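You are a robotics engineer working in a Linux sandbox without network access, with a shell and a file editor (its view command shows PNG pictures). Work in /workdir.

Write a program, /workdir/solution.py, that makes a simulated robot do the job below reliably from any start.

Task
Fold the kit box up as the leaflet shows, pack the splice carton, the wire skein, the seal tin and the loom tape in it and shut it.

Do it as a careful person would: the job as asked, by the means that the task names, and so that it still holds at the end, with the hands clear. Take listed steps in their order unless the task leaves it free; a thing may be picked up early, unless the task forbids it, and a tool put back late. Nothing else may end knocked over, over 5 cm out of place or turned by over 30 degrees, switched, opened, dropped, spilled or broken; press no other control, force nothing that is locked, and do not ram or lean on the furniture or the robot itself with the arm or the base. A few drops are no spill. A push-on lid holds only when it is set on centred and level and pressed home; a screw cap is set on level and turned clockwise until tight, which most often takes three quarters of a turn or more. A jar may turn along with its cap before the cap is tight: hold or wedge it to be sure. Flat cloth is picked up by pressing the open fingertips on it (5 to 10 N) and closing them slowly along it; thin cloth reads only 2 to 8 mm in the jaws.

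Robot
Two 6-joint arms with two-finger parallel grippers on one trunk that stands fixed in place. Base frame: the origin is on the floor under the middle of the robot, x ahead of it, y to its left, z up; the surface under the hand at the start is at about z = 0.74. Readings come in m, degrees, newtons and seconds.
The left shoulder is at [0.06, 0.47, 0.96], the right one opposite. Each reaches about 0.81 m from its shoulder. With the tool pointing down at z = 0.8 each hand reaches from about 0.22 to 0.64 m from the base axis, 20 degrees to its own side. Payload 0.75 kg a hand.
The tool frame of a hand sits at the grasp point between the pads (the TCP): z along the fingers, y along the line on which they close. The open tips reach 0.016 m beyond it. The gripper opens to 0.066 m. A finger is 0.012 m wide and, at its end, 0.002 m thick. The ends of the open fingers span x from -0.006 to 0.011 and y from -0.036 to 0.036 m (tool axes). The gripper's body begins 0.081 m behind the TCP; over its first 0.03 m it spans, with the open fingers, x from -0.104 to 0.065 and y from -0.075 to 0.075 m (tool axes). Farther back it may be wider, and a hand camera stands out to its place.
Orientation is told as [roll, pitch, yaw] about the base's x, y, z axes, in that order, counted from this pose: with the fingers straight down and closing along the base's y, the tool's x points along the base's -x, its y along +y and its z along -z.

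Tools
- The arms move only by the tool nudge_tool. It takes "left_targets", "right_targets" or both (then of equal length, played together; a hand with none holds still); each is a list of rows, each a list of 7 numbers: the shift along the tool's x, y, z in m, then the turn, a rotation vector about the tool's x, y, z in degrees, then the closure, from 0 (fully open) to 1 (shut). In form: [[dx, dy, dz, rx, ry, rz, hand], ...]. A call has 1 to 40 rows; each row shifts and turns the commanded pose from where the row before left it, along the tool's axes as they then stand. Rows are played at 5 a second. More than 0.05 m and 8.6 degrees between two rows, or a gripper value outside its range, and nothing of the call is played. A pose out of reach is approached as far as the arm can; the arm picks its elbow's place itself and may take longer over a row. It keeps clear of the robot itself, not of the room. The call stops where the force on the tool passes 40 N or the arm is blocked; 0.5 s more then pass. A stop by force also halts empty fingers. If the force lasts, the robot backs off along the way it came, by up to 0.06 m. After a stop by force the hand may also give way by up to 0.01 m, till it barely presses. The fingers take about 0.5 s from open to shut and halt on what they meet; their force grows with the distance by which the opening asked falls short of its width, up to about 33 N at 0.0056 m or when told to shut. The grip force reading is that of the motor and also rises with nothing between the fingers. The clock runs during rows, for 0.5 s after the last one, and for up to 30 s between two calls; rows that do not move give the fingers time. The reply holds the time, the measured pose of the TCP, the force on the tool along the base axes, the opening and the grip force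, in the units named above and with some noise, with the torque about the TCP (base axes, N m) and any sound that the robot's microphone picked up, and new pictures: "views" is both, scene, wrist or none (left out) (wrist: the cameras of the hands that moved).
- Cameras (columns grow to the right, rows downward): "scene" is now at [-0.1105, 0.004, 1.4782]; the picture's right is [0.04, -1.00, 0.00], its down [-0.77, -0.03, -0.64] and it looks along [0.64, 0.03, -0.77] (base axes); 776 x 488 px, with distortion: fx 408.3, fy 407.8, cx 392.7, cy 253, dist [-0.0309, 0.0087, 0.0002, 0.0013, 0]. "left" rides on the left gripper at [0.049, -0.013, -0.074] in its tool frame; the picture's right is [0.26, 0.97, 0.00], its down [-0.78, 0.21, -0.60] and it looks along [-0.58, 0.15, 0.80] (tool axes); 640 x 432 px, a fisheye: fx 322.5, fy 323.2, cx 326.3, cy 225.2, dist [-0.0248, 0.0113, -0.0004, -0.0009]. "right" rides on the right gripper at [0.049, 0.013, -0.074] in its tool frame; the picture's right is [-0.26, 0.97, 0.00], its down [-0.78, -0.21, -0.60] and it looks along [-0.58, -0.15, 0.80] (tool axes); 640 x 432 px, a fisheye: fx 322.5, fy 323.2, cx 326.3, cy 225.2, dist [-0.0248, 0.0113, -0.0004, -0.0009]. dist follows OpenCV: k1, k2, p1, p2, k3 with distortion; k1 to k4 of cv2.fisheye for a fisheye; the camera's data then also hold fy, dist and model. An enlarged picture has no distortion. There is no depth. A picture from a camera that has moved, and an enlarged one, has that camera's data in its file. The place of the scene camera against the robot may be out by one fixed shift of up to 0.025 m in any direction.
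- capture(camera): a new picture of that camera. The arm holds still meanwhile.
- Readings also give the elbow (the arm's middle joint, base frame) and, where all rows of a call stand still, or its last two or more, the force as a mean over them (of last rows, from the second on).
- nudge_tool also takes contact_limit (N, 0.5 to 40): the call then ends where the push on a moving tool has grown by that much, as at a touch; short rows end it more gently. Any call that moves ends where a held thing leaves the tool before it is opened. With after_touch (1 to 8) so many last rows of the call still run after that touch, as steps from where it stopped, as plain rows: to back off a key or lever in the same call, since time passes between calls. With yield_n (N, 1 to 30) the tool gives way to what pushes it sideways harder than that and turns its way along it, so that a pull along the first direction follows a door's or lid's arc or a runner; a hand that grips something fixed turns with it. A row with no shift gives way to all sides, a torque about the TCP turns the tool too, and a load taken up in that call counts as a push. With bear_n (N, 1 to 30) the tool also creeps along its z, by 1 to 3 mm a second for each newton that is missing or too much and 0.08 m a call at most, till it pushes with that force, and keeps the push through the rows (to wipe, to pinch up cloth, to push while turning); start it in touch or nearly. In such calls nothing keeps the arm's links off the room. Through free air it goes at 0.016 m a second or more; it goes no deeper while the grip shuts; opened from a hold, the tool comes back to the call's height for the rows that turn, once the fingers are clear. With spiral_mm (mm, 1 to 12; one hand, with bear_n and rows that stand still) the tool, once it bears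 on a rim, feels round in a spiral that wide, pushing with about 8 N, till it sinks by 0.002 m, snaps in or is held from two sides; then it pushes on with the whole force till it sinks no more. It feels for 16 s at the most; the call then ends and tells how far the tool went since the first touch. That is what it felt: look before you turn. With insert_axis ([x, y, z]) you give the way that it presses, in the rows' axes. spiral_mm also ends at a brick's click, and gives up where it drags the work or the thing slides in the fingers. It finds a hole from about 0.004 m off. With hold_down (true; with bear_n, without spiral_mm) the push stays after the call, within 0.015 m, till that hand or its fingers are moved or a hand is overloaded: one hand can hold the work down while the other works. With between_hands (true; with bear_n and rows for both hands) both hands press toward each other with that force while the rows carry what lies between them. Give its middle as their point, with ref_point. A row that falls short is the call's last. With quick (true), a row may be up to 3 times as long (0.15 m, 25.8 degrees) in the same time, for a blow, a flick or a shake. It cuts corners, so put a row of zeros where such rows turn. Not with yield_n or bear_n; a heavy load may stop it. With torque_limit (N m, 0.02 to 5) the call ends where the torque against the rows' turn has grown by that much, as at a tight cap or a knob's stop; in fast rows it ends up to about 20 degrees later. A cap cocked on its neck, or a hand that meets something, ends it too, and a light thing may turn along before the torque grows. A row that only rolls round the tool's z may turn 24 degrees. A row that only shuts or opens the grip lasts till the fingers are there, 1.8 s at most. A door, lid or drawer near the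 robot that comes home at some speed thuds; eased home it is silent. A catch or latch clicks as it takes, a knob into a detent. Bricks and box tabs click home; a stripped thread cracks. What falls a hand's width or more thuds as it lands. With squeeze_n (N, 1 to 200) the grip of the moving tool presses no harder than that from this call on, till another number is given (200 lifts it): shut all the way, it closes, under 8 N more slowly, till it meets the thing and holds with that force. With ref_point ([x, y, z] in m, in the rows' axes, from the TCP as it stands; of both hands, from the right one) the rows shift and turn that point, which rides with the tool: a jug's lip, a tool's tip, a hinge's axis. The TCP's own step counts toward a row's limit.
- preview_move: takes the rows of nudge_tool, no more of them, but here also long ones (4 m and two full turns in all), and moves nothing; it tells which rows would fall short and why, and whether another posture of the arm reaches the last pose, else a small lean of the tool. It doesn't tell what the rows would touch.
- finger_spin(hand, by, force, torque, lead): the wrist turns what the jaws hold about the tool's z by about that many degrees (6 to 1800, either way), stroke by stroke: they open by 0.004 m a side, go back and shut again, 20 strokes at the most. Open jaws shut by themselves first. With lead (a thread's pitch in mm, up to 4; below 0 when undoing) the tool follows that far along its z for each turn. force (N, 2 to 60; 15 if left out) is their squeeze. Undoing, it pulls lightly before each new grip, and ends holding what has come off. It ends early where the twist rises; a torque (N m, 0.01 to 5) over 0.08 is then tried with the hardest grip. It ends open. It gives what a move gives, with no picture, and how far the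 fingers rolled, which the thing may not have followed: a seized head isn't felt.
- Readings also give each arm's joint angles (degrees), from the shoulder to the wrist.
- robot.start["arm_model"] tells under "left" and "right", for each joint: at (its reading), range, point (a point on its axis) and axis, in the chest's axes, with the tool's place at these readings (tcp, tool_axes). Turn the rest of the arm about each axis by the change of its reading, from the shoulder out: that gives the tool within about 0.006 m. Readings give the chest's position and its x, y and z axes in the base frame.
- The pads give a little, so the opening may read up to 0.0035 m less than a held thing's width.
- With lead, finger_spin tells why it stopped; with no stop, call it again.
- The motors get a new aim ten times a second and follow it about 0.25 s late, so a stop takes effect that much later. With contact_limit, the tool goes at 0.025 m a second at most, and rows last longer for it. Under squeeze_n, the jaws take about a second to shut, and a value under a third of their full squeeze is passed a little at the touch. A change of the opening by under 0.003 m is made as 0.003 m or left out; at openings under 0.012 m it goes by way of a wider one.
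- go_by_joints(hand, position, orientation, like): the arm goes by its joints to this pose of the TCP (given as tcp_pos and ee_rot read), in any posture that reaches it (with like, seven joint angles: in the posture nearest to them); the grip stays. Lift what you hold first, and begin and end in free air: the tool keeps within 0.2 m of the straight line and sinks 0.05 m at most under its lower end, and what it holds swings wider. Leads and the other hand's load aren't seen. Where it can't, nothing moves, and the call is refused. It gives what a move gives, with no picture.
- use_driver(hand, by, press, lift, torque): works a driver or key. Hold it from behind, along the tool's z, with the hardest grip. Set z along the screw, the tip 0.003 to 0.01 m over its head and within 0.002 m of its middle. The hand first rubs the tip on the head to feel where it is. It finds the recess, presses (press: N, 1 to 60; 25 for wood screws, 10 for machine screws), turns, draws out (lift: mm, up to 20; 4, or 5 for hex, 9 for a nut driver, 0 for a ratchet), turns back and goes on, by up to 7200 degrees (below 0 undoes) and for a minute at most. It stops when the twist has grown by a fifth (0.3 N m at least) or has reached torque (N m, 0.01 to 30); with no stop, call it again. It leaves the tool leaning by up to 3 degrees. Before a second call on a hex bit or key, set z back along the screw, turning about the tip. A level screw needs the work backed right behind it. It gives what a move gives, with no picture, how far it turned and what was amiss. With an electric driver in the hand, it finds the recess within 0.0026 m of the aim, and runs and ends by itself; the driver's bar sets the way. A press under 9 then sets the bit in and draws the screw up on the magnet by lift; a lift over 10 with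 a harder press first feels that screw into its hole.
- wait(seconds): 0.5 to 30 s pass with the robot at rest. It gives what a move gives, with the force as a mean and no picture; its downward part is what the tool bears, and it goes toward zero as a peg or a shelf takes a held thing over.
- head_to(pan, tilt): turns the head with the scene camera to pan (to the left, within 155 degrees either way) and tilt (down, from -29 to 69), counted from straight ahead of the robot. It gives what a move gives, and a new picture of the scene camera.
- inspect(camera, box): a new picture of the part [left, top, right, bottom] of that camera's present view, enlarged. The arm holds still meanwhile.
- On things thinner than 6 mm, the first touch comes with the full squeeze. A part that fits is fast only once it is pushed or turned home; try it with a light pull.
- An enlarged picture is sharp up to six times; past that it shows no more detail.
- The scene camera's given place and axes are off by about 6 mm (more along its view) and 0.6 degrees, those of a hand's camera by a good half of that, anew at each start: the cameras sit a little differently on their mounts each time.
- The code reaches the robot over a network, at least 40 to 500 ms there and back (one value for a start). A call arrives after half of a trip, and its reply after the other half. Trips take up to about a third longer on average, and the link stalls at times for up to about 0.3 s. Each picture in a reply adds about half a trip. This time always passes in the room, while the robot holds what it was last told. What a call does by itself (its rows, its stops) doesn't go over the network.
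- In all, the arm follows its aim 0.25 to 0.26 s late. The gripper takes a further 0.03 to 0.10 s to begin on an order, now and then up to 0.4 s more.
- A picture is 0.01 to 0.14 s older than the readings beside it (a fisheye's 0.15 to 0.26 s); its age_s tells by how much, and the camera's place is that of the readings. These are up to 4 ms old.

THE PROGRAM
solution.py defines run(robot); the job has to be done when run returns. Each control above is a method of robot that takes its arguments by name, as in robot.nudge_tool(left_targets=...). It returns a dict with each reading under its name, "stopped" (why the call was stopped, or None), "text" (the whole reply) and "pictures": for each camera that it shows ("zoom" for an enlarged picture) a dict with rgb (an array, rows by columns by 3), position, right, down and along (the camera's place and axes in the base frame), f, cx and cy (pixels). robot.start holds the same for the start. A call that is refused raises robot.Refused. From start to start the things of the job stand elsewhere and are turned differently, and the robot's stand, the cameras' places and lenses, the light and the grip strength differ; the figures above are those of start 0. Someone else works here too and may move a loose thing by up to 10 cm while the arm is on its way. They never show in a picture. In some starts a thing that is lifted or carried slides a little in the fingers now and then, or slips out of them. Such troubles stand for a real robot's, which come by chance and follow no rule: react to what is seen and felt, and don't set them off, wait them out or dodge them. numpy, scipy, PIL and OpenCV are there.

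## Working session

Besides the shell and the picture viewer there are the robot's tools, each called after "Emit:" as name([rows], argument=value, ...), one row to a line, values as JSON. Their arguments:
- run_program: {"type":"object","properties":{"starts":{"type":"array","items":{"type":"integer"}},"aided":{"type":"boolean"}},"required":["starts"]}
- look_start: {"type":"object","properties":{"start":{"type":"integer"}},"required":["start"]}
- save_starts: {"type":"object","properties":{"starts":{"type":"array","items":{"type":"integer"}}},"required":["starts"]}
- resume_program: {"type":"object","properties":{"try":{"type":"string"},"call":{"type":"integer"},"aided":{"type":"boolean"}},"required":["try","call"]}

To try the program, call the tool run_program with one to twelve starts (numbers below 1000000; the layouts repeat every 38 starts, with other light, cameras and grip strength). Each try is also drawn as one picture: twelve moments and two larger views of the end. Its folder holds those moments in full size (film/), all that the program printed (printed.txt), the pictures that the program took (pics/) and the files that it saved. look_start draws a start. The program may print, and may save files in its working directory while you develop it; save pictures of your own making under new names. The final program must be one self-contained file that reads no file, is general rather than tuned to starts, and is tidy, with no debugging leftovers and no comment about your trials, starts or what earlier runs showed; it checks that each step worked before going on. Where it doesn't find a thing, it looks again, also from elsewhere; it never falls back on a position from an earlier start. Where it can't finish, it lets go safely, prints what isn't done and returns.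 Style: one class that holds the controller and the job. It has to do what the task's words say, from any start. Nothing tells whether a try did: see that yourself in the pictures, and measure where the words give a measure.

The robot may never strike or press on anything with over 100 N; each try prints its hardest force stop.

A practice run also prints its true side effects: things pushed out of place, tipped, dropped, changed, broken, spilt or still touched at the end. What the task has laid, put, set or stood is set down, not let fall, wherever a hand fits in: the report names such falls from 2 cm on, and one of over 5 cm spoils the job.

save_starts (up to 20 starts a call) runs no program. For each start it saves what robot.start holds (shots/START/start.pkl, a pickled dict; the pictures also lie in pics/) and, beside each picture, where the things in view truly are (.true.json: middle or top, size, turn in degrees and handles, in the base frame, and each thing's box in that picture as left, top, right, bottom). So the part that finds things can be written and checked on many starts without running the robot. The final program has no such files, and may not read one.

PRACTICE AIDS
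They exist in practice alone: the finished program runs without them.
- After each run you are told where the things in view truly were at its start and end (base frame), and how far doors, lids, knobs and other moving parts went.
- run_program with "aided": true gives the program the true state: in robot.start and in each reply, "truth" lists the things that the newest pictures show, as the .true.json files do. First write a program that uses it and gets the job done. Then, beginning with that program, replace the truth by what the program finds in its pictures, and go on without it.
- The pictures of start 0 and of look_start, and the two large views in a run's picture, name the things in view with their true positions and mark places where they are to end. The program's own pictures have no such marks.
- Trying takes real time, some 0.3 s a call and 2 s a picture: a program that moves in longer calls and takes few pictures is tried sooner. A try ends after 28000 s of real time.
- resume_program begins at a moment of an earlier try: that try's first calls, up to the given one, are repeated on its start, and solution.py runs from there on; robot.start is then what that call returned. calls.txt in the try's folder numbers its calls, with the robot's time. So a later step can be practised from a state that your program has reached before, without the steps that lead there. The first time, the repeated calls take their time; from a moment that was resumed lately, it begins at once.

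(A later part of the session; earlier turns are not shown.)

```bash
cd /workdir && cat src/a_geom.py src/b_vision.py
```

```text
"""Folds the kit box, packs the four things and shuts it.

Lengths are in mm, angles in degrees and forces in N. The box frame has its origin under the middle
of the box's floor, x away from the robot and y toward the lid. Where the lid lies to the robot's
right, that frame is mirrored and the hands swap their parts.
"""
import re
from collections import namedtuple
from contextlib import suppress
from functools import partial
from itertools import combinations, product

import cv2
import numpy as np
from scipy.ndimage import distance_transform_edt, map_coordinates, minimum_filter1d
from scipy.optimize import least_squares
from scipy.spatial.transform import Rotation

DEG = np.pi / 180
X, Y, Z = np.eye(3)
NONE = np.zeros(3)
HANDS = ('left', 'right')
TABLE_Z = 740.0


def unit(v):
    return np.asarray(v, float) / np.linalg.norm(v)


def turn(vector):
    """Rotation matrix of a rotation vector."""
    return cv2.Rodrigues(np.asarray(vector, float) * DEG)[0]


def turn_vector(matrix):
    return Rotation.from_matrix(matrix).as_rotvec() / DEG


def sin(angle):
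    return np.sin(angle * DEG)


def cos(angle):
    return np.cos(angle * DEG)


def bearing(v):
    return np.arctan2(v[1], v[0]) / DEG


def sweep(start, end, step):
    """Values from just after start to end, at most step apart."""
    return np.linspace(start, end, int(abs(end - start) / step) + 2)[1:]


# ---------------------------------------------------------------------------------------- arms

Arm = namedtuple('Arm', 'shoulder upper fore hand')
Aim = namedtuple('Aim', 'joints gap force sent sense push')  # sent: the joints, led by friction and by the push
Way = namedtuple('Way', 'point axes gap force', defaults=(NONE,))  # point: midway between the tips

OPEN = 66.0
TIP = np.array([2.0, 0.0, 16.0])                            # end of the fingers, from the TCP
TOOL = np.array([[0, 0, 1], [0, 1, 0], [-1, 0, 0]], float)  # tool axes in the last link
CORNERS = np.array([[x, y, -0.8] for x in (-2.7, 6.5) for y in (-OPEN / 2, OPEN / 2)])  # of the open fingers' ends
BODY = np.array([[x, s * y, z] for s in (-1, 1)              # corners of the gripper's body, from the tips
                 for x, y, z in ((20, 75, -97), (-24, 75, -97), (63, 30, -86), (-106, 45, -121))])
STIFFNESS = np.array([46, 240, 150, 60, 200, 30]) * 1000 * DEG  # N mm per degree
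JOINT_LOW = np.array([-170, -175, 12, -170, -100, -170])
JOINT_HIGH = np.array([170, -11, 162, 170, 122, 170])


def forward(arm, joints):
    """Fingertip, tool axes and the fingertip's Jacobian (mm per radian)."""
    frame, point, pivots, axes = np.eye(3), arm.shoulder, [], []
    for axis, angle, length in zip((Z, Y, Y, X, Y, X), joints, (0, arm.upper, arm.fore, 0, 0, arm.hand)):
        pivots.append(point)
        axes.append(frame @ axis)
        frame = frame @ turn(axis * angle)
        point = point + length * frame[:, 0]
    tip = point + frame @ TOOL @ TIP
    return tip, frame @ TOOL, np.cross(axes, tip - np.array(pivots)).T


def to_wrist(arm, tip, axes):
    return tip - axes @ (TIP + arm.hand * Z) - arm.shoulder


def inverse(arm, tip, axes):
    """Joint angles, elbow up, that put the fingertip there or as near as the arm reaches."""
    wrist = to_wrist(arm, tip, axes)
    a, b, far = arm.upper, arm.fore, np.linalg.norm(wrist)
    rise = np.arcsin(wrist[2] / far) + np.arccos(min(1, (a * a + far * far - b * b) / (2 * a * far)))
    bend = np.arccos(min(1, (far * far - a * a - b * b) / (2 * a * b)))
    rest = (turn(Z * bearing(wrist)) @ turn(Y * (bend - rise) / DEG)).T @ axes @ TOOL.T
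    return np.array([bearing(wrist) * DEG, -rise, bend, np.arctan2(rest[1, 0], -rest[2, 0]),
                     np.arccos(np.clip(rest[0, 0], -1, 1)), np.arctan2(rest[0, 1], rest[0, 2])]) / DEG


def lag(arm, joints, sense):
    """How far each joint trails its aim, by friction and sag; sense is the way it last went, from -1 to 1."""
    reach = arm.upper * cos(joints[1]) + arm.fore * cos(joints[1] + joints[2])
    return sense * (0.12, reach / 600, 0.35, 0.22, 0.28, 0.14) + (0, (290 - reach) / 420, 0, 0, 0, 0)


def tool(yaw, lean_x=0, lean_y=0):
    """Axes of a downward tool turned by yaw, then leant so that it points toward +x and +y."""
    slope = np.tan(np.array([lean_x, lean_y]) * DEG)
    steep = max(np.hypot(*slope), 1e-9)
    lean = np.array([slope[1], -slope[0], 0]) / steep * np.arctan(steep) / DEG
    return turn(lean) @ turn(Z * yaw) @ np.diag([-1.0, 1, -1])


def by_finger(point, axes, side, force=NONE, gap=OPEN):
    """The waypoint that puts one fingertip, the one toward side, at point."""
    return Way(point - np.sign(axes[:, 1] @ side) * axes[:, 1] * gap / 2, axes, gap, force)


def backed(way, distance):
    return way._replace(point=way.point - distance * way.axes[:, 2])


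def fouls(way, points, behind):
    """Whether the gripper touches any of the points, from so far behind its fingertips on."""
    x, y, z = ((points - way.point) @ way.axes).T
    fingers = (z > -115) & (abs(x) < np.minimum(10 - 0.36 * z, 35)) & (abs(y) < way.gap / 2 + 5 - 0.46 * z)
    body = (z < np.interp(x, (-40, -30), (-105, -72))) & (abs(x + 21) < 100) & (abs(y) < np.where(abs(x) < 35, 88, 58))
    return ((fingers | body) & (z < -behind)).any()


def astride(first, second, force=NONE):
    """The waypoint that puts the fingertips at two points, from as high as can be."""
    across = unit(second - first)
    down = unit(across * across[2] - Z)
    return Way((first + second) / 2, np.c_[np.cross(across, down), across, down], np.linalg.norm(second - first), force)


# ----------------------------------------------------------------------------------------- box

Panel = namedtuple('Panel', 'parent hinge out depth outline')
CARD = 2.8


def blank():
    """The panels of the flat blank, each with the middle of its crease and the way out from it."""
    panels = {}

    def add(name, parent, hinge, out, outline):
        hinge, outline = np.r_[hinge, 0.0], np.c_[np.array(outline), np.zeros(len(outline))]
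        if cv2.contourArea(outline[:, :2].astype('f4'), True) < 0:
            outline = outline[::-1]
        panels[name] = Panel(parent, hinge, out, ((outline - hinge) @ out).max(), outline)

    def across(name, parent, y0, y1, half0, half1):
        add(name, parent, (0, y0), np.sign(y1) * Y, [(half0, y0), (half1, y1), (-half1, y1), (-half0, y0)])

    across('floor', None, -96.5, 96.6, 91.5, 91.5)
    across('front wall', 'floor', -96.5, -144.5, 93, 93)
    across('wall top', 'front wall', -144.5, -151.3, 88.8, 88.8)
    across('inner wall', 'wall top', -151.3, -196.6, 88.8, 85.8)
    across('back wall', 'floor', 96.6, 144.6, 91.5, 91.5)
    across('lid', 'back wall', 144.6, 327.5, 87.3, 87.3)
    across('flap', 'lid', 327.5, 366.7, 82, 70.5)
    for side, s in (('near', -1), ('far', 1)):
        for name, parent, hinge, out, outline in (
                ('side', 'floor', (91.5, 0), s * X, [(91.5, -93.2), (139.6, -93.2), (139.6, 93.2), (91.5, 93.2)]),
                ('front ear', side + ' side', (116.4, -93.2), -Y,
                 [(95, -93.2), (137.8, -93.2), (137.8, -132.8), (128, -152.5), (95, -152.5)]),
                ('back ear', side + ' side', (116.4, 93.2), Y,
                 [(95, 93.2), (137.8, 93.2), (137.8, 129), (128, 148), (95, 148)]),
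                ('wing', 'lid', (87.3, 235.2), s * X,
                 [(87.3, 150.7), (95.5, 152), (104, 157.3), (112, 166), (120.3, 179), (126.8, 193.7),
                  (126.8, 305), (87.3, 319.7)])):
            add(f'{side} {name}', parent, np.array(hinge) * (s, 1), out, np.array(outline) * (s, 1))
    return panels


PANELS = blank()
CREASES = [name for name in PANELS if name != 'floor']
FLAT = dict.fromkeys(CREASES, 0.0)
FRONT = ['front wall', 'wall top', 'inner wall']
COVER = ['back wall', 'lid', 'flap']
SIDES = ['far side', 'near side']
EARS = ['far front ear', 'near front ear', 'far back ear', 'near back ear']
WINGS = ['far wing', 'near wing']
SURVEY = [(330, 150, 130, 0, 0, 0), (400, 200, 90, 0, -15, 25), (330, 170, 65, 0, 0, 48), (420, 180, 80, 45, 5, 20),
          (440, 150, 100, 85, 0, 5), (340, 150, 70, 80, 20, 0), (350, 120, 60, 10, 20, 10), (380, 100, 110, -45, 10, 25),
          (420, 100, 90, -75, 0, 30), (410, 130, 150, -10, -15, 20)]  # from where a hand views the blank: place, yaw and leans
WALL_GRIP = Way(np.array([-20, -93, 20.0]), tool(0, 20), 0)


def panel_frame(box, name):
    """Rotation and shift from the flat blank to the box frame; box holds the angle of each crease."""
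    panel = PANELS[name]
    if panel.parent is None:
        return np.eye(3), Z * CARD / 2
    rotation, shift = panel_frame(box, panel.parent)
    fold = turn(np.array([panel.out[1], -panel.out[0], 0]) * box[name])
    return rotation @ fold, shift + rotation @ (panel.hinge - fold @ panel.hinge)


def on_panel(box, name, point):
    """Where a point of the flat blank lies on the folded box."""
    rotation, shift = panel_frame(box, name)
    return rotation @ point + shift


def rim(name):
    """Points, 3 mm apart, along the cut edge that comes to face up."""
    outline = PANELS[name].outline
    return np.vstack([np.linspace(a, b, int(np.linalg.norm(b - a) / 3), endpoint=False)
                      for a, b in zip(outline, np.roll(outline, 1, 0)) if min(abs(a[0]), abs(b[0])) > 110])


def blank_distances():
    """The distance from the flat blank's outline, below zero inside it, on a half-millimetre grid."""
    inside = np.zeros((1200, 1800), 'u1')
    tabs = [np.array([(33, -195), (35, -200), (66, -200), (68, -195)]) * (s, 1) for s in (-1, 1)]
    for outline in tabs + [panel.outline[:, :2] for panel in PANELS.values()]:
        cv2.fillConvexPoly(inside, np.rint(2 * (outline + (300, 360)))[:, ::-1].astype('i4'), 1)
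    inside = cv2.morphologyEx(inside, cv2.MORPH_CLOSE, np.ones((15, 15)))
    return (cv2.distanceTransform(1 - inside, cv2.DIST_L2, 0) - cv2.distanceTransform(inside, cv2.DIST_L2, 0) + inside) / 2


BLANK = blank_distances()
SLABS = {name: np.vstack([panel.outline + s * CARD / 2 * Z for s in (-1, 1)]) for name, panel in PANELS.items()}
FACES = {name: np.linspace(*np.linspace(*(np.array([(x, y, 0) for y in np.sort(panel.outline[:, 1])[[0, -1]]])
                                          for x in np.sort(panel.outline[:, 0])[[0, -1]]), 10, axis=1), 10).reshape(-1, 3)
         for name, panel in PANELS.items()}
RIMS = {name: rim(name) for name in SIDES + EARS + WINGS}


def off_blank(points):
    return map_coordinates(BLANK, 2 * np.moveaxis(points[..., :2] + (300, 360), -1, 0), order=1, mode='nearest')


# -------------------------------------------------------------------------------------- things

GRIP_HEIGHT = 6.0  # of the fingertips over a thing's foot
Shape = namedtuple('Shape', 'length width foot top square', defaults=(False,))
Thing = namedtuple('Thing', 'body colour mark slot squeeze')  # mark: the part that has that colour; slot: its place in the box
THINGS = {'splice carton': Thing(Shape(70, 42, 0, 20, True), 'yellow', Shape(70, 42, 0, 20, True), (34, 36), 10),
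          'wire skein': Thing(Shape(100, 46, 0, 18), 'red', Shape(90, 43, 4, 13), (-44, 27), 14),
          'loom tape': Thing(Shape(54, 54, 0, 19), 'card', Shape(38, 38, 19, 19), (46, -40), 14),
          'seal tin': Thing(Shape(51, 51, 0, 19), 'green', Shape(49, 49, 14, 19), (-19, -51), 18)}


def solid(shape, place):
    """Points round the foot and the top of a shape that stands on the table at x, y and yaw."""
    angles = np.arange(0, 360, 15)
    ring = np.c_[cos(angles), sin(angles), 0 * angles]
    if shape.square:
        ring /= abs(ring).max(1, keepdims=True)
    ring = ring * (shape.length / 2, shape.width / 2, 0) @ turn(Z * place[2]).T
    return np.vstack([ring + (*place[:2], TABLE_Z + height) for height in (shape.foot, shape.top)])


# ------------------------------------------------------------------------------------ pictures

View = namedtuple('View', 'picture position axes')  # axes: the picture's right and down, and the line of sight
CELL = 3.0
GRID = np.moveaxis(np.mgrid[150:900:CELL, -750:750:CELL, 0:1][..., 0], 0, -1)  # the table, seen from above


def as_told(picture):
    axes = Rotation.from_matrix(np.transpose([picture[key] for key in ('right', 'down', 'along')])).as_matrix()
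    return View(picture, 1000 * np.array(picture['position']), axes)


def project(view, points):
    """Pixels of points in the base frame."""
    lens, seen = view.picture, (points - view.position) @ view.axes
    flat = seen[..., :2] / np.maximum(seen[..., 2:], 1)
    if lens.get('model') == 'fisheye':
        radius = np.linalg.norm(flat, axis=-1, keepdims=True) + 1e-9
        flat = flat * np.arctan(radius) / radius
    if 'dist' in lens:
        square = (flat ** 2).sum(-1, keepdims=True)
        flat = flat * (1 + square * (lens['dist'][0] + square * lens['dist'][1]))
    return flat * (lens['f'], lens.get('fy', lens['f'])) + (lens['cx'], lens['cy'])


def rays(lens, pixels):
    """Lines of sight, in the camera's axes."""
    flat = (pixels - (lens['cx'], lens['cy'])) / (lens['f'], lens.get('fy', lens['f']))
    if 'dist' in lens and len(flat):
        model = cv2.fisheye if lens.get('model') == 'fisheye' else cv2
        flat = model.undistortPoints(flat[:, None], np.eye(3), np.array(lens['dist']))[:, 0]
    return np.c_[flat, np.ones(len(flat))]


def sample(image, pixels):
    return map_coordinates(image, [pixels[..., 1], pixels[..., 0]], order=1)


def from_above(view, image, height=0):
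    return cv2.remap(image.astype('f4'), project(view, GRID + (TABLE_Z + height) * Z).astype('f4'), None, cv2.INTER_LINEAR)


def colours(picture):
    """Masks of the things' colours. The green table sets the exposure and the white balance."""
    red, green, blue = np.moveaxis(cv2.GaussianBlur(picture['rgb'].astype('f4'), (0, 0), 0.7) + 10, -1, 0)
    table = (red < 0.82 * green) & (red > 0.55 * green) & (blue < green) & (green > 65)
    if table.any():
        gain = [np.median(green[table] / channel[table]) for channel in (red, blue)]
        red, blue = red * gain[0] * 0.69, blue * gain[1] * 0.8
    level = np.median(green[table]) if table.any() else 115
    light, warm, cool = np.maximum(red, green) / level, np.log(red / green), np.log(blue / green)
    return {'light': light,
            'table': (warm < -0.2) & (warm > -0.58) & (cool < 0) & (cool > -0.4),
            'card': (warm > -0.02) & (warm < 0.6) & (warm - cool > 0.22) & (cool > -0.56) & (light > 0.4),
            'white': (abs(warm - 0.03) < 0.12) & (abs(cool) < 0.12) & (light > 1.2),
            'dark': (warm > -0.17) & (cool > -0.15) & (light < 0.75),
            'yellow': (warm > -0.1) & (warm < 0.6) & (light > 0.7) & ((cool < -0.58) | (green - blue > 0.6 * level)),
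            'red': warm > 0.65,
            'green': (warm < -0.3) & (2 * green - red - blue > 0.95 * level)}


def card_edges(picture, count=250):
    """Lines of sight to places where the card's face ends against the table."""
    masks = colours(picture)
    red = cv2.GaussianBlur(picture['rgb'][..., 0], (0, 0), 1)
    rows, columns = np.nonzero(cv2.Canny(red, 30, 60, L2gradient=True))
    inward = np.c_[cv2.Sobel(red, cv2.CV_32F, 1, 0, ksize=7)[rows, columns], cv2.Sobel(red, cv2.CV_32F, 0, 1, ksize=7)[rows, columns]]
    inward /= np.linalg.norm(inward, axis=1, keepdims=True) + 1
    pixels = np.c_[columns, rows]
    found = np.all([sample(mask.astype('f4'), pixels + step * inward) > 0.5 for mask, steps in
                    ((masks['card'] & (masks['light'] > 0.9), (3, 7, 12)), (masks['table'], (-9, -13))) for step in steps], axis=0)
    return rays(picture, pixels[found][::found.sum() // count + 1])


def tip_corners(pictures, mount):
    """Lines of sight of a hand's camera to the four corners of the open fingers' ends."""
    rows, columns = np.nonzero(np.percentile([colours(picture)['light'] for picture in pictures], 75, axis=0) < 0.7)
    lines = rays(pictures[0], np.c_[columns, rows])
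    turned = lines @ turn(mount[3:]).T
    x, y, z = (mount[:3] + turned * (np.sign(turned[:, 1:2]) * OPEN / 2 - mount[1]) / turned[:, 1:2]).T
    near = (abs(x) < 20) & (abs(z) < 35)
    return lines[[np.argmax(np.where(near & (y * corner[1] > 0), z + np.sign(corner[0]) * x, -99)) for corner in CORNERS]]


def seen_from(lines):
    """The place on the tool from which the fingers' corners lie along these lines."""
    across = np.array([np.eye(3) - np.outer(unit(line), unit(line)) for line in lines])
    return np.linalg.solve(across.sum(0), np.einsum('nij,nj->i', across, CORNERS))


def onto_plane(position, directions, height):
    return position + directions * ((TABLE_Z + height - position[..., 2:]) / np.minimum(directions[..., 2:], -0.05))


def find_blank(view):
    """Place and turn of the flat blank in a picture of the whole table, and how much of it is seen there."""
    card = from_above(view, colours(view.picture)['card'])
    patch = np.moveaxis(np.mgrid[-130:131, -130:131, 0:1][..., 0], 0, -1) * CELL
    fits = []
    for yaw in range(-180, 180, 4):
        off = off_blank(patch @ turn(Z * yaw))
        score = cv2.filter2D(card, -1, (2.0 * (off < 0) - (off < 15)) / (off < 0).sum(), borderType=cv2.BORDER_CONSTANT)
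        fits.append((score.max(), *GRID.reshape(-1, 3)[score.argmax(), :2], yaw))
    return max(fits)


def robust_fit(misses, spread, scales):
    """Values, expected within spread of zero, that make misses(values) small; each round forgives less."""
    values = np.zeros(len(spread))
    for scale in scales:
        miss = misses(values)
        slopes = np.array([misses(values + step) - miss for step in np.diag(spread) / 20]) * 20
        weighed = slopes / (1 + (miss / scale) ** 2) ** 2 / (6 * scale) ** 2
        values -= spread * np.linalg.solve(weighed @ slopes.T + np.eye(len(spread)), weighed @ miss + values / spread)
    return values, misses(values)


def covered(view, solids):
    """The part of the picture that convex solids cover."""
    drawn = np.zeros(view.picture['rgb'].shape[:2], 'u1')
    for points in solids:
        cv2.fillConvexPoly(drawn, cv2.convexHull((16 * project(view, points)).astype('i4')), 1, shift=4)
    return drawn.view(bool)


def climb(score, best, rounds):
    """Improves a dict of values. Each round tries each of its changes by so many steps either way."""
    for changes, step, count in rounds:
        for change in changes:
            best = max(({**best, **{key: best[key] + i * step * share for key, share in change.items()}}
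                        for i in sorted(range(-count, count + 1), key=abs)), key=score)
    return best


def find_thing(view, name):
    """Place and turn of a thing, or None where the picture does not show it whole."""
    def share(colour, near, far):
        ring = (near <= radius) & (radius < far)
        return cv2.filter2D(from_above(view, masks[colour], mark.top), -1, ring / ring.sum())

    def extent(points):
        return (points @ directions).max(0)

    (_, colour, mark, _), masks = THINGS[name], colours(view.picture)
    radius = np.hypot(*np.mgrid[-20:21, -20:21]) * CELL - mark.length / 2
    score = (share(colour, -99, 0) - share(colour, 4, 10)) * (share('dark', 2, 9) if colour == 'card' else 1)
    middle = GRID.reshape(-1, 3)[score.argmax()]
    near = covered(view, [solid(Shape(*[1.5 * mark.length] * 2, mark.foot, mark.top), middle)])
    count, patches = cv2.connectedComponents(masks[colour].astype('u1'))
    inside = np.bincount(patches[near & masks[colour]], minlength=count)
    rows, columns = np.nonzero(((inside > 0.8 * np.bincount(patches.ravel())) & (inside > near.sum() / 100))[patches])
    if len(rows) < 20 or score.max() < 0.1:
        return None
    directions = np.array([turn(Z * angle)[0] for angle in range(0, 360, 15)]).T
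    seen = extent(onto_plane(view.position, rays(view.picture, np.c_[columns, rows]) @ view.axes.T, mark.top))
    fit = min((least_squares(lambda place: extent(onto_plane(view.position, solid(mark, place) - view.position, mark.top)) - seen,
                             middle + yaw * Z) for yaw in (0, 60, 120)), key=lambda fit: fit.cost)
    return fit.x if abs(fit.fun.mean()) < 5 and fit.fun.std() < mark.length / 25 else None
```

```bash
cd /workdir && cat src/c_motion.py src/d_look.py
```

```text
class BoxJob:
    """The controller and the job. A step that goes amiss raises RuntimeError."""

    def __init__(self, robot):
        self.robot, self.reading = robot, robot.start
        self.arm = {}
        for hand in HANDS:
            model = robot.start['arm_model'][hand]
            points = 1000 * np.array([model['point'][1], model['point'][3], model['point'][5], model['tcp']])
            self.arm[hand] = Arm(points[0] + 1000 * np.array(robot.start['chest position']),
                                 *np.linalg.norm(np.diff(points, axis=0), axis=1))
        self.offset = {hand: np.zeros(6) for hand in HANDS}  # true joint angles less read ones
        self.mount = {'scene': np.zeros(6)}  # shift and turn: the scene camera's error, the others' place on the tool
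        self.aim = {hand: self.at_rest(hand, OPEN) for hand in HANDS}
        self.box = {'x': 0.0, 'y': 0.0, 'yaw': 0.0, **FLAT}  # as it is taken to be
        self.seen = dict(self.box)  # as it was last seen
        self.mirror = np.eye(3)
        self.clicks = 0
        self.scene = self.table = self.edge = None  # the whole scene, and what it tells of the table
        self.leaflet = GRID[-1, :, 0]
        self.places = {}  # x, y and yaw of each thing, in the base frame
        self.carried = None  # the thing that was lifted and has not been set down
        self.front, self.rear = 'right', 'left'  # the hands at the front wall's end and at the lid's

    # ------------------------------------------------------------------------------ controller

    def read_joints(self, hand):
        axes = Rotation.from_euler('xyz', self.reading[hand + '_ee_rot'], degrees=True).as_matrix() @ tool(0)
        return inverse(self.arm[hand], 1000 * np.array(self.reading[hand + '_tcp_pos']) + axes @ TIP, axes)

    def at_rest(self, hand, gap):
        """The aim of an arm that was told to stay where it stands."""
        joints = self.read_joints(hand)
        return Aim(joints, gap, NONE, joints, 0, 0)

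    def frame(self, box=None):
        """Axes and origin of the box frame in the base frame."""
        box = box or self.box
        return turn(Z * box['yaw']) @ self.mirror, np.array([box['x'], box['y'], TABLE_Z])

    def joints_for(self, hand, way):
        axes, origin = self.frame()
        return inverse(self.arm[hand], origin + axes @ way.point, axes @ way.axes @ self.mirror) - self.offset[hand]

    def way_of(self, hand, joints=None):
        """The hand's aim, or its pose at these joint readings, as a waypoint in the box frame."""
        axes, origin = self.frame()
        tip, held, _ = forward(self.arm[hand], (self.aim[hand].joints if joints is None else joints) + self.offset[hand])
        return Way(axes.T @ (tip - origin), axes.T @ held @ self.mirror, self.aim[hand].gap, axes.T @ self.aim[hand].force)

    def local(self, points):
        """Points of the base frame in the box frame."""
        axes, origin = self.frame()
        return (points - origin) @ axes

    def where(self, hand):
        return self.way_of(hand, self.read_joints(hand)).point

    def at_leaflet(self, points):
        """Whether any point of the base frame reaches the leaflet, which leans back."""
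        return (points[:, 0] - 0.55 * (points[:, 2] - TABLE_Z) > np.interp(points[:, 1], GRID[0, :, 1], self.leaflet)).any()

    def line(self, hand, ways, pace=10, start=None):
        """Rows of joints, opening and force that lead straight through the waypoints, pace mm a row."""
        last, rows = start or self.way_of(hand), []
        for way in ways:
            swing = turn_vector(way.axes @ last.axes.T)
            count = int(max(np.linalg.norm(way.point - last.point) / pace, np.linalg.norm(swing) / 6,
                            np.linalg.norm(way.force - last.force) / 5)) + 1
            for t in np.arange(1, count + 1) / count:
                between = Way(last.point + t * (way.point - last.point), turn(t * swing) @ last.axes, way.gap)
                force = self.frame()[0] @ (last.force + t * (way.force - last.force))
                rows.append((self.joints_for(hand, between), way.gap, force))
            last = way
        return rows

    def swing(self, hand, joints, gap, start=None, track=None):
        """Rows that lead through free air by the joints. The fingertips keep to a straight line or a given track,
        and rise where the gripper would meet the box or the leaflet."""
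        def bring(between, aim):
            for _ in range(3):
                tip, axes, jacobian = forward(arm, between + self.offset[hand])
                lever = jacobian[:, :3]
                between[:3] += np.linalg.solve(lever.T @ lever + 900 * np.eye(3), lever.T @ (aim - tip)) / DEG
            return axes

        arm, path = self.arm[hand], np.linspace(self.aim[hand].joints if start is None else start, joints, 25)
        tips = np.linspace(*(forward(arm, path[end] + self.offset[hand])[0] for end in (0, -1)), 25)
        if track is not None:
            tips = self.frame()[1] + track @ self.frame()[0].T
        box, held = np.vstack(self.on_box(self.box, FACES)), []
        for i, (tip, between) in enumerate(zip(tips, path)):
            held.append(bring(between, tip))
            while 0 < i < 24 and (fouls(Way(tip, held[-1], gap), box, 70) or self.at_leaflet(tip + BODY @ held[-1].T)):
                tip += 8 * Z
            bring(between, tip)
        steps = [max(np.linalg.norm(shift) / 36, np.linalg.norm(turn_vector(a.T @ b)) / 7, abs(change).max() / 12, 1e-6)
                 for shift, a, b, change in zip(np.diff(tips, axis=0), held, held[1:], np.diff(path, axis=0))]
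        cost = np.cumsum([0, *steps])
        return [(np.array([np.interp(c, cost, angles) for angles in path.T]), gap, NONE) for c in sweep(0, cost[-1], 1)]

    def row(self, hand, joints, gap, force):
        """One row for the robot. The aim leads by the joints' friction and by what the force bends them."""
        arm, last = self.arm[hand], self.aim[hand]
        tip, axes, jacobian = forward(arm, joints + self.offset[hand])
        if (joints < JOINT_LOW).any() or (joints > JOINT_HIGH).any() or (tip + BODY @ axes.T)[:, 2].min() < TABLE_Z + 8:
            raise RuntimeError(f'the {hand} arm does not reach')
        push = jacobian.T @ force / STIFFNESS
        sense = np.clip(last.sense + 15 * (joints + push - last.joints - last.push), -1, 1)
        sent = joints + push + lag(arm, joints, sense)
        tip, axes, _ = forward(arm, last.sent)
        while True:
            new_tip, new_axes, _ = forward(arm, sent)
            shift, swing = axes.T @ (new_tip - new_axes @ TIP - tip + axes @ TIP), turn_vector(axes.T @ new_axes)
            if np.linalg.norm(shift) < 49 and np.linalg.norm(swing) < 8.5:
                break
            sent = sent + (last.sent - sent) / 8
        self.aim[hand] = Aim(joints, gap, force, sent, sense, push)
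        return [float(v) for v in (*shift / 1000, *swing, np.clip(1 - gap / OPEN, 0, 1))]

    def play(self, paths, settle=0, loaded=False, **options):
        """Plays each hand's rows, and then as many still ones as settle says."""
        first, count = 0, max(map(len, paths.values())) + settle
        while first < count:
            last, before = min(count, first + 40), dict(self.aim)
            try:
                self.hear(self.robot.nudge_tool(**options, **{
                    hand + '_targets': [self.row(hand, *rows[min(i, len(rows) - 1)]) for i in range(first, last)]
                    for hand, rows in paths.items()}))
            except (RuntimeError, self.robot.Refused):
                self.aim = before
                raise
            stopped = self.reading['stopped'] or ''
            if stopped or 'now the measured' in self.reading['text']:
                slipped = re.search(r'row (\d+).*left the tool', stopped)  # as a wall that gives way does, too
                self.aim.update({hand: self.at_rest(hand, self.aim[hand].gap) for hand in HANDS})
                if loaded or not slipped:
                    raise RuntimeError(f'a move was cut short ({stopped})')
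                last = first + max(1, int(slipped[1]) - 2)
                paths = {**{hand: [aim[:3]] for hand, aim in before.items()}, **paths}
            first = last

    def hear(self, reading):
        self.reading = reading
        self.clicks += sum(sounds.count('click') for sounds in re.findall('heard:.*', reading['text']))

    def move(self, hand, ways, pace=10, settle=0, **options):
        self.play({hand: self.line(hand, ways, pace)}, settle, **options)

    def bear(self, hand, ways):
        """Goes through waypoints that press down, at the height at which the fingers are found to rest."""
        sunk = 0
        for way in ways:
            self.move(hand, [way._replace(point=way.point + sunk * Z)])
            sunk = np.clip(self.where(hand)[2] - way.point[2], -8, 8)

    def follow(self, ways, change, pace=20, settle=0):
        """Changes the box's place and creases step by step. ways gives each hand's waypoint for the box as it is."""
        start = dict(self.box)

        def rows_at(share):
            self.box.update({key: start[key] + share * (end - start[key]) for key, end in change.items()})
            return [(self.joints_for(hand, way()), way().gap, self.frame()[0] @ way().force) for hand, way in ways.items()]

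        count = 1
        for hand, *rows in zip(ways, *map(rows_at, np.linspace(0, 1, 5))):
            tips, axes, _ = zip(*(forward(self.arm[hand], row[0]) for row in rows))
            count = max(count, np.linalg.norm(np.diff(tips, axis=0), axis=1).sum() / pace,
                        sum(np.linalg.norm(turn_vector(a.T @ b)) for a, b in zip(axes, axes[1:])) / 7)
        self.play(dict(zip(ways, zip(*map(rows_at, sweep(0, 1, 1 / count))))), settle)

    def approach(self, hand, way, back):
        """Goes through the air to a place back from the waypoint, then straight to it."""
        self.play({hand: self.swing(hand, self.joints_for(hand, way._replace(point=way.point + back)), way.gap)}, 1)
        self.trim(hand)
        self.move(hand, [way], 20)

    def trim(self, hand):
        """A stop shifts the robot's commanded pose. A hand at rest in free air shows by how much."""
        aim, miss = self.aim[hand], np.linalg.norm(self.where(hand) - self.way_of(hand).point)
        if 2.5 < miss < 20:
            self.aim[hand] = aim._replace(sent=aim.sent + (1 - 1.5 / miss) * (self.read_joints(hand) - aim.joints))

    def withdraw(self, hand, *shifts, gap=None):
        """Eases off and draws the hand back by one shift after the other."""
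        way = self.way_of(hand)
        self.move(hand, [Way(way.point + shift, way.axes, way.gap if gap is None else gap)
                         for shift in np.cumsum([NONE, *shifts], axis=0)], 25)

    def park(self, *hands, aside=0):
        """Takes the hands out of the camera's view of the table."""
        rests = {hand: np.array([(aside - 8) * (1 if hand == 'left' else -1), -78, 90, 0, 75, 0.0]) for hand in hands}
        paths = {hand: self.swing(hand, rest, self.aim[hand].gap) for hand, rest in rests.items() if abs(rest - self.aim[hand].joints).max() > 2}
        if paths:
            self.play(paths)

    def wait(self, seconds):
        self.hear(self.robot.wait(seconds=seconds))

    # --------------------------------------------------------------------------------- looking

    def scene_view(self, picture):
        told = as_told(picture)
        return View(picture, told.position + self.mount['scene'][:3], turn(self.mount['scene'][3:]) @ told.axes)

    def hand_view(self, hand, picture, joints):
        tip, axes, _ = forward(self.arm[hand], joints + self.offset[hand])
        return View(picture, tip + axes @ self.mount[hand][:3], axes @ turn(self.mount[hand][3:]))

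    def fit_errors(self, scene, shots, place):
        """Finds the joints' and the cameras' errors with which all pictures show the blank's outline in one place."""
        edges = {hand: [card_edges(picture) for picture, _ in shots[hand]] for hand in HANDS}
        lines = [card_edges(scene, 1000), *edges['left'], *edges['right']]
        told, corners = {}, {}
        for hand in HANDS:
            poses = [(as_told(picture), *forward(self.arm[hand], joints)) for picture, joints in shots[hand]]
            told[hand] = np.median([np.r_[(view.position - tip) @ axes, turn_vector(axes.T @ view.axes)]
                                    for view, tip, axes, _ in poses], axis=0)
            corners[hand] = tip_corners([picture for picture, _ in shots[hand]], told[hand])

        def misses(values):
            moved, (self.mount['scene'], *errors) = place + values[:3], values[3:].reshape(5, 6)
            views = [self.scene_view(scene)]
            for hand, offset, mount in zip(HANDS, errors[::2], errors[1::2]):
                aim = told[hand][3:] + mount[3:]
                self.offset[hand], self.mount[hand] = offset, np.r_[seen_from(corners[hand] @ turn(aim).T) + mount[:3], aim]
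                views += [self.hand_view(hand, *shot) for shot in shots[hand]]
            points = [onto_plane(view.position, seen @ view.axes.T, CARD) for view, seen in zip(views, lines)]
            blur = [np.ones(len(points[0]))] + [np.maximum(((on - view.position) ** 2).sum(1) / 250 ** 2, 1)
                                                for view, on in zip(views[1:], points[1:])]
            return off_blank((np.vstack(points) - moved * (1, 1, 0)) @ turn(Z * moved[2])) / np.concatenate(blur)

        spread = np.array([40, 40, 4] + [15, 15, 15, 0.6, 0.6, 0.6] + [1.2, 0.3, 0.5, 3, 3, 3, 0.5, 0.5, 0.5, 0.4, 0.4, 0.4] * 2)
        values, miss = robust_fit(misses, spread, np.r_[np.geomspace(50, 1.5, 14), 1.5, 1.5])
        if np.median(abs(miss)) > 1.2:
            raise RuntimeError('the pictures of the blank do not agree')
        return place + values[:3]

    def on_box(self, box, shapes):
        """Where points of the panels, given as on the flat blank, lie in the base frame."""
        axes, origin = self.frame(box)
        return [origin + (points @ rotation.T + shift) @ axes.T
                for points, (rotation, shift) in zip(shapes.values(), (panel_frame(box, name) for name in shapes))]

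    def fit_box(self, view, creases):
        """Fits the box's place and these creases to its outline and its dark cut edges.
        Returns the share of the box at which the picture and the fit disagree."""
        def likeness(box):
            if not all(-25 * (name in EARS) - 6 < box[name] < 125 for name in creases):
                return -np.inf
            return (evidence[covered(view, self.on_box(box, SLABS))].sum()
                    + 70 * sample(seams, project(view, np.vstack(self.on_box(box, RIMS)))).sum()
                    - sum(min(abs(box[name] - self.box[name]), 20) for name in creases))

        masks, pixel = colours(view.picture), np.linalg.norm(self.frame()[1] - view.position) / view.picture['f']
        evidence = np.where(masks['card'], 1, np.where(masks['dark'], 0, -1)).astype('f4') * pixel ** 2
        seams = cv2.morphologyEx(masks['light'], cv2.MORPH_BLACKHAT, np.ones((int(3 / pixel) * 2 + 1,) * 2))
        seams = cv2.GaussianBlur(np.clip(seams - 0.1, 0, 0.6) * ~masks['table'], (0, 0), 1.5 / pixel)
        slides = [{'x': 0.5}, {'y': 0.5}, {'yaw': 0.2}]
        folds = [{name: 1} for name in creases] + [{first: 1, second: -1} for chain in (FRONT, COVER)
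                                                   for first, second in combinations(chain, 2) if {first, second} <= set(creases)]
        rounds = [*((slides, step, 3) for step in (48, 24, 12, 6)), (folds, 4, 8), (slides + folds, 4, 3), (slides + folds, 2, 3),
                  (folds, 3, 30), *((slides + folds, step, 2) for step in (3, 2, 1, 1, 0.5))]
        guesses = [self.box, {**self.box, **{name: self.seen[name] for name in creases}}]
        self.box = max((climb(likeness, guess, rounds) for guess in guesses[guesses[0] == guesses[1]:]), key=likeness)
        self.seen = dict(self.box)
        cover, (_, patches) = covered(view, self.on_box(self.box, SLABS)), cv2.connectedComponents(masks['card'].astype('u1'))
        return np.where(cover, masks['table'], masks['card'] & np.isin(patches, patches[cover])).sum() / cover.sum()

    def zoom(self, points, margin):
        """An enlarged view of the part of the scene that holds these points."""
        pixels = project(self.scene, points)
        part = np.clip([pixels.min(0) - margin, pixels.max(0) + margin], 0, self.scene.picture['rgb'].shape[1::-1])
        return self.scene_view(self.robot.inspect(camera='scene', box=[int(v) for v in part.ravel()])['pictures']['zoom'])

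    def look(self, *creases):
        """Measures the box's place and these creases. Where the box is not well in view, it looks again."""
        for margin in (18, 60, 18):
            view = self.zoom(np.vstack(self.on_box(self.box, SLABS)), margin)
            wrong = self.fit_box(view, creases)
            cover = covered(view, self.on_box(self.box, SLABS))
            if wrong < 0.03 and cover.sum() == cover[3:-3, 3:-3].sum() and margin < 60:
                return
        raise RuntimeError('the box does not look as it should')

    def calibrate(self):
        """Finds the blank and views it with all cameras, which tells their errors and those of the arms."""
        self.park(*HANDS)
        self.scene = as_told(self.robot.head_to(pan=0, tilt=52)['pictures']['scene'])
        seen, *place = find_blank(self.scene)
        if seen < 0.6:
            raise RuntimeError('the blank is not in sight')
        blank = np.vstack(self.on_box({**FLAT, **dict(zip(('x', 'y', 'yaw'), place))}, SLABS))
        scene, shots = self.zoom(blank, 15).picture, {hand: [] for hand in HANDS}
        middle = np.clip(place[1] + 120 * cos(place[2]), -60, 60)
        for x, y, z, yaw, lean_x, lean_y in SURVEY:
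            self.play({hand: self.swing(hand, inverse(self.arm[hand], np.array([x, middle - s * y, TABLE_Z + z]),
                                                      tool(s * yaw, lean_x, s * lean_y)), OPEN)
                       for hand, s in zip(HANDS, (-1, 1))}, 2, views='wrist')
            for hand in HANDS:
                shots[hand].append((self.reading['pictures'][hand], self.read_joints(hand)))
        self.park(*HANDS)
        self.box.update(zip(('x', 'y', 'yaw'), self.fit_errors(scene, shots, np.array(place))))
        if cos(self.box['yaw']) < 0:
            self.mirror, self.front, self.rear = np.diag([1.0, -1, 1]), 'left', 'right'
            self.box['yaw'] = self.box['yaw'] % 360 - 180
        self.scene = self.scene_view(self.scene.picture)
        self.map_table()

    def map_table(self):
        """Finds the table's near edge and, for each y, the x at which the leaflet stands."""
        masks = {colour: from_above(self.scene, mask) > 0.5 for colour, mask in colours(self.scene.picture).items()}
        x, y, _ = np.moveaxis(GRID, -1, 0)
        top = (masks['table'] | masks['card'])[:, abs(y[0]) < 400].mean(1)
        self.edge = x[(top < 0.5) & (x[:, 0] < self.box['x']), 0].max(initial=x.min())
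        _, patches = cv2.connectedComponents((masks['white'] & (x > self.box['x'])).astype('u1'))
        leaflet = patches == 1 + np.bincount(patches.ravel(), minlength=2)[1:].argmax()
        self.leaflet = minimum_filter1d(np.where(leaflet, x, x.max()).min(0), 15)
        self.table = (x > self.edge) & (x < self.leaflet) & (abs(y) < 500)

    def table_views(self):
        """The table, part by part from the scene camera, and then from the hands."""
        for y in (-440, 0, 440):
            yield self.zoom(solid(Shape(560, 560, 0, 0, True), (490, y, 0)), 0)
        for hand in HANDS:
            yield self.hand_view(hand, self.robot.capture(camera=hand)['pictures'][hand], self.read_joints(hand))

    def find_things(self):
        """Looks for the four things. Those not seen, it seeks with the arms elsewhere."""
        self.places = {}
        for aside in (0, 25, -25):
            self.park(*HANDS, aside=aside)
            for view in self.table_views():
                found = {name: find_thing(view, name) for name in THINGS if name not in self.places}
                self.places.update({name: place for name, place in found.items() if place is not None})
                if len(self.places) == len(THINGS):
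                    return
        raise RuntimeError('not in sight: ' + ', '.join(name for name in THINGS if name not in self.places))
```

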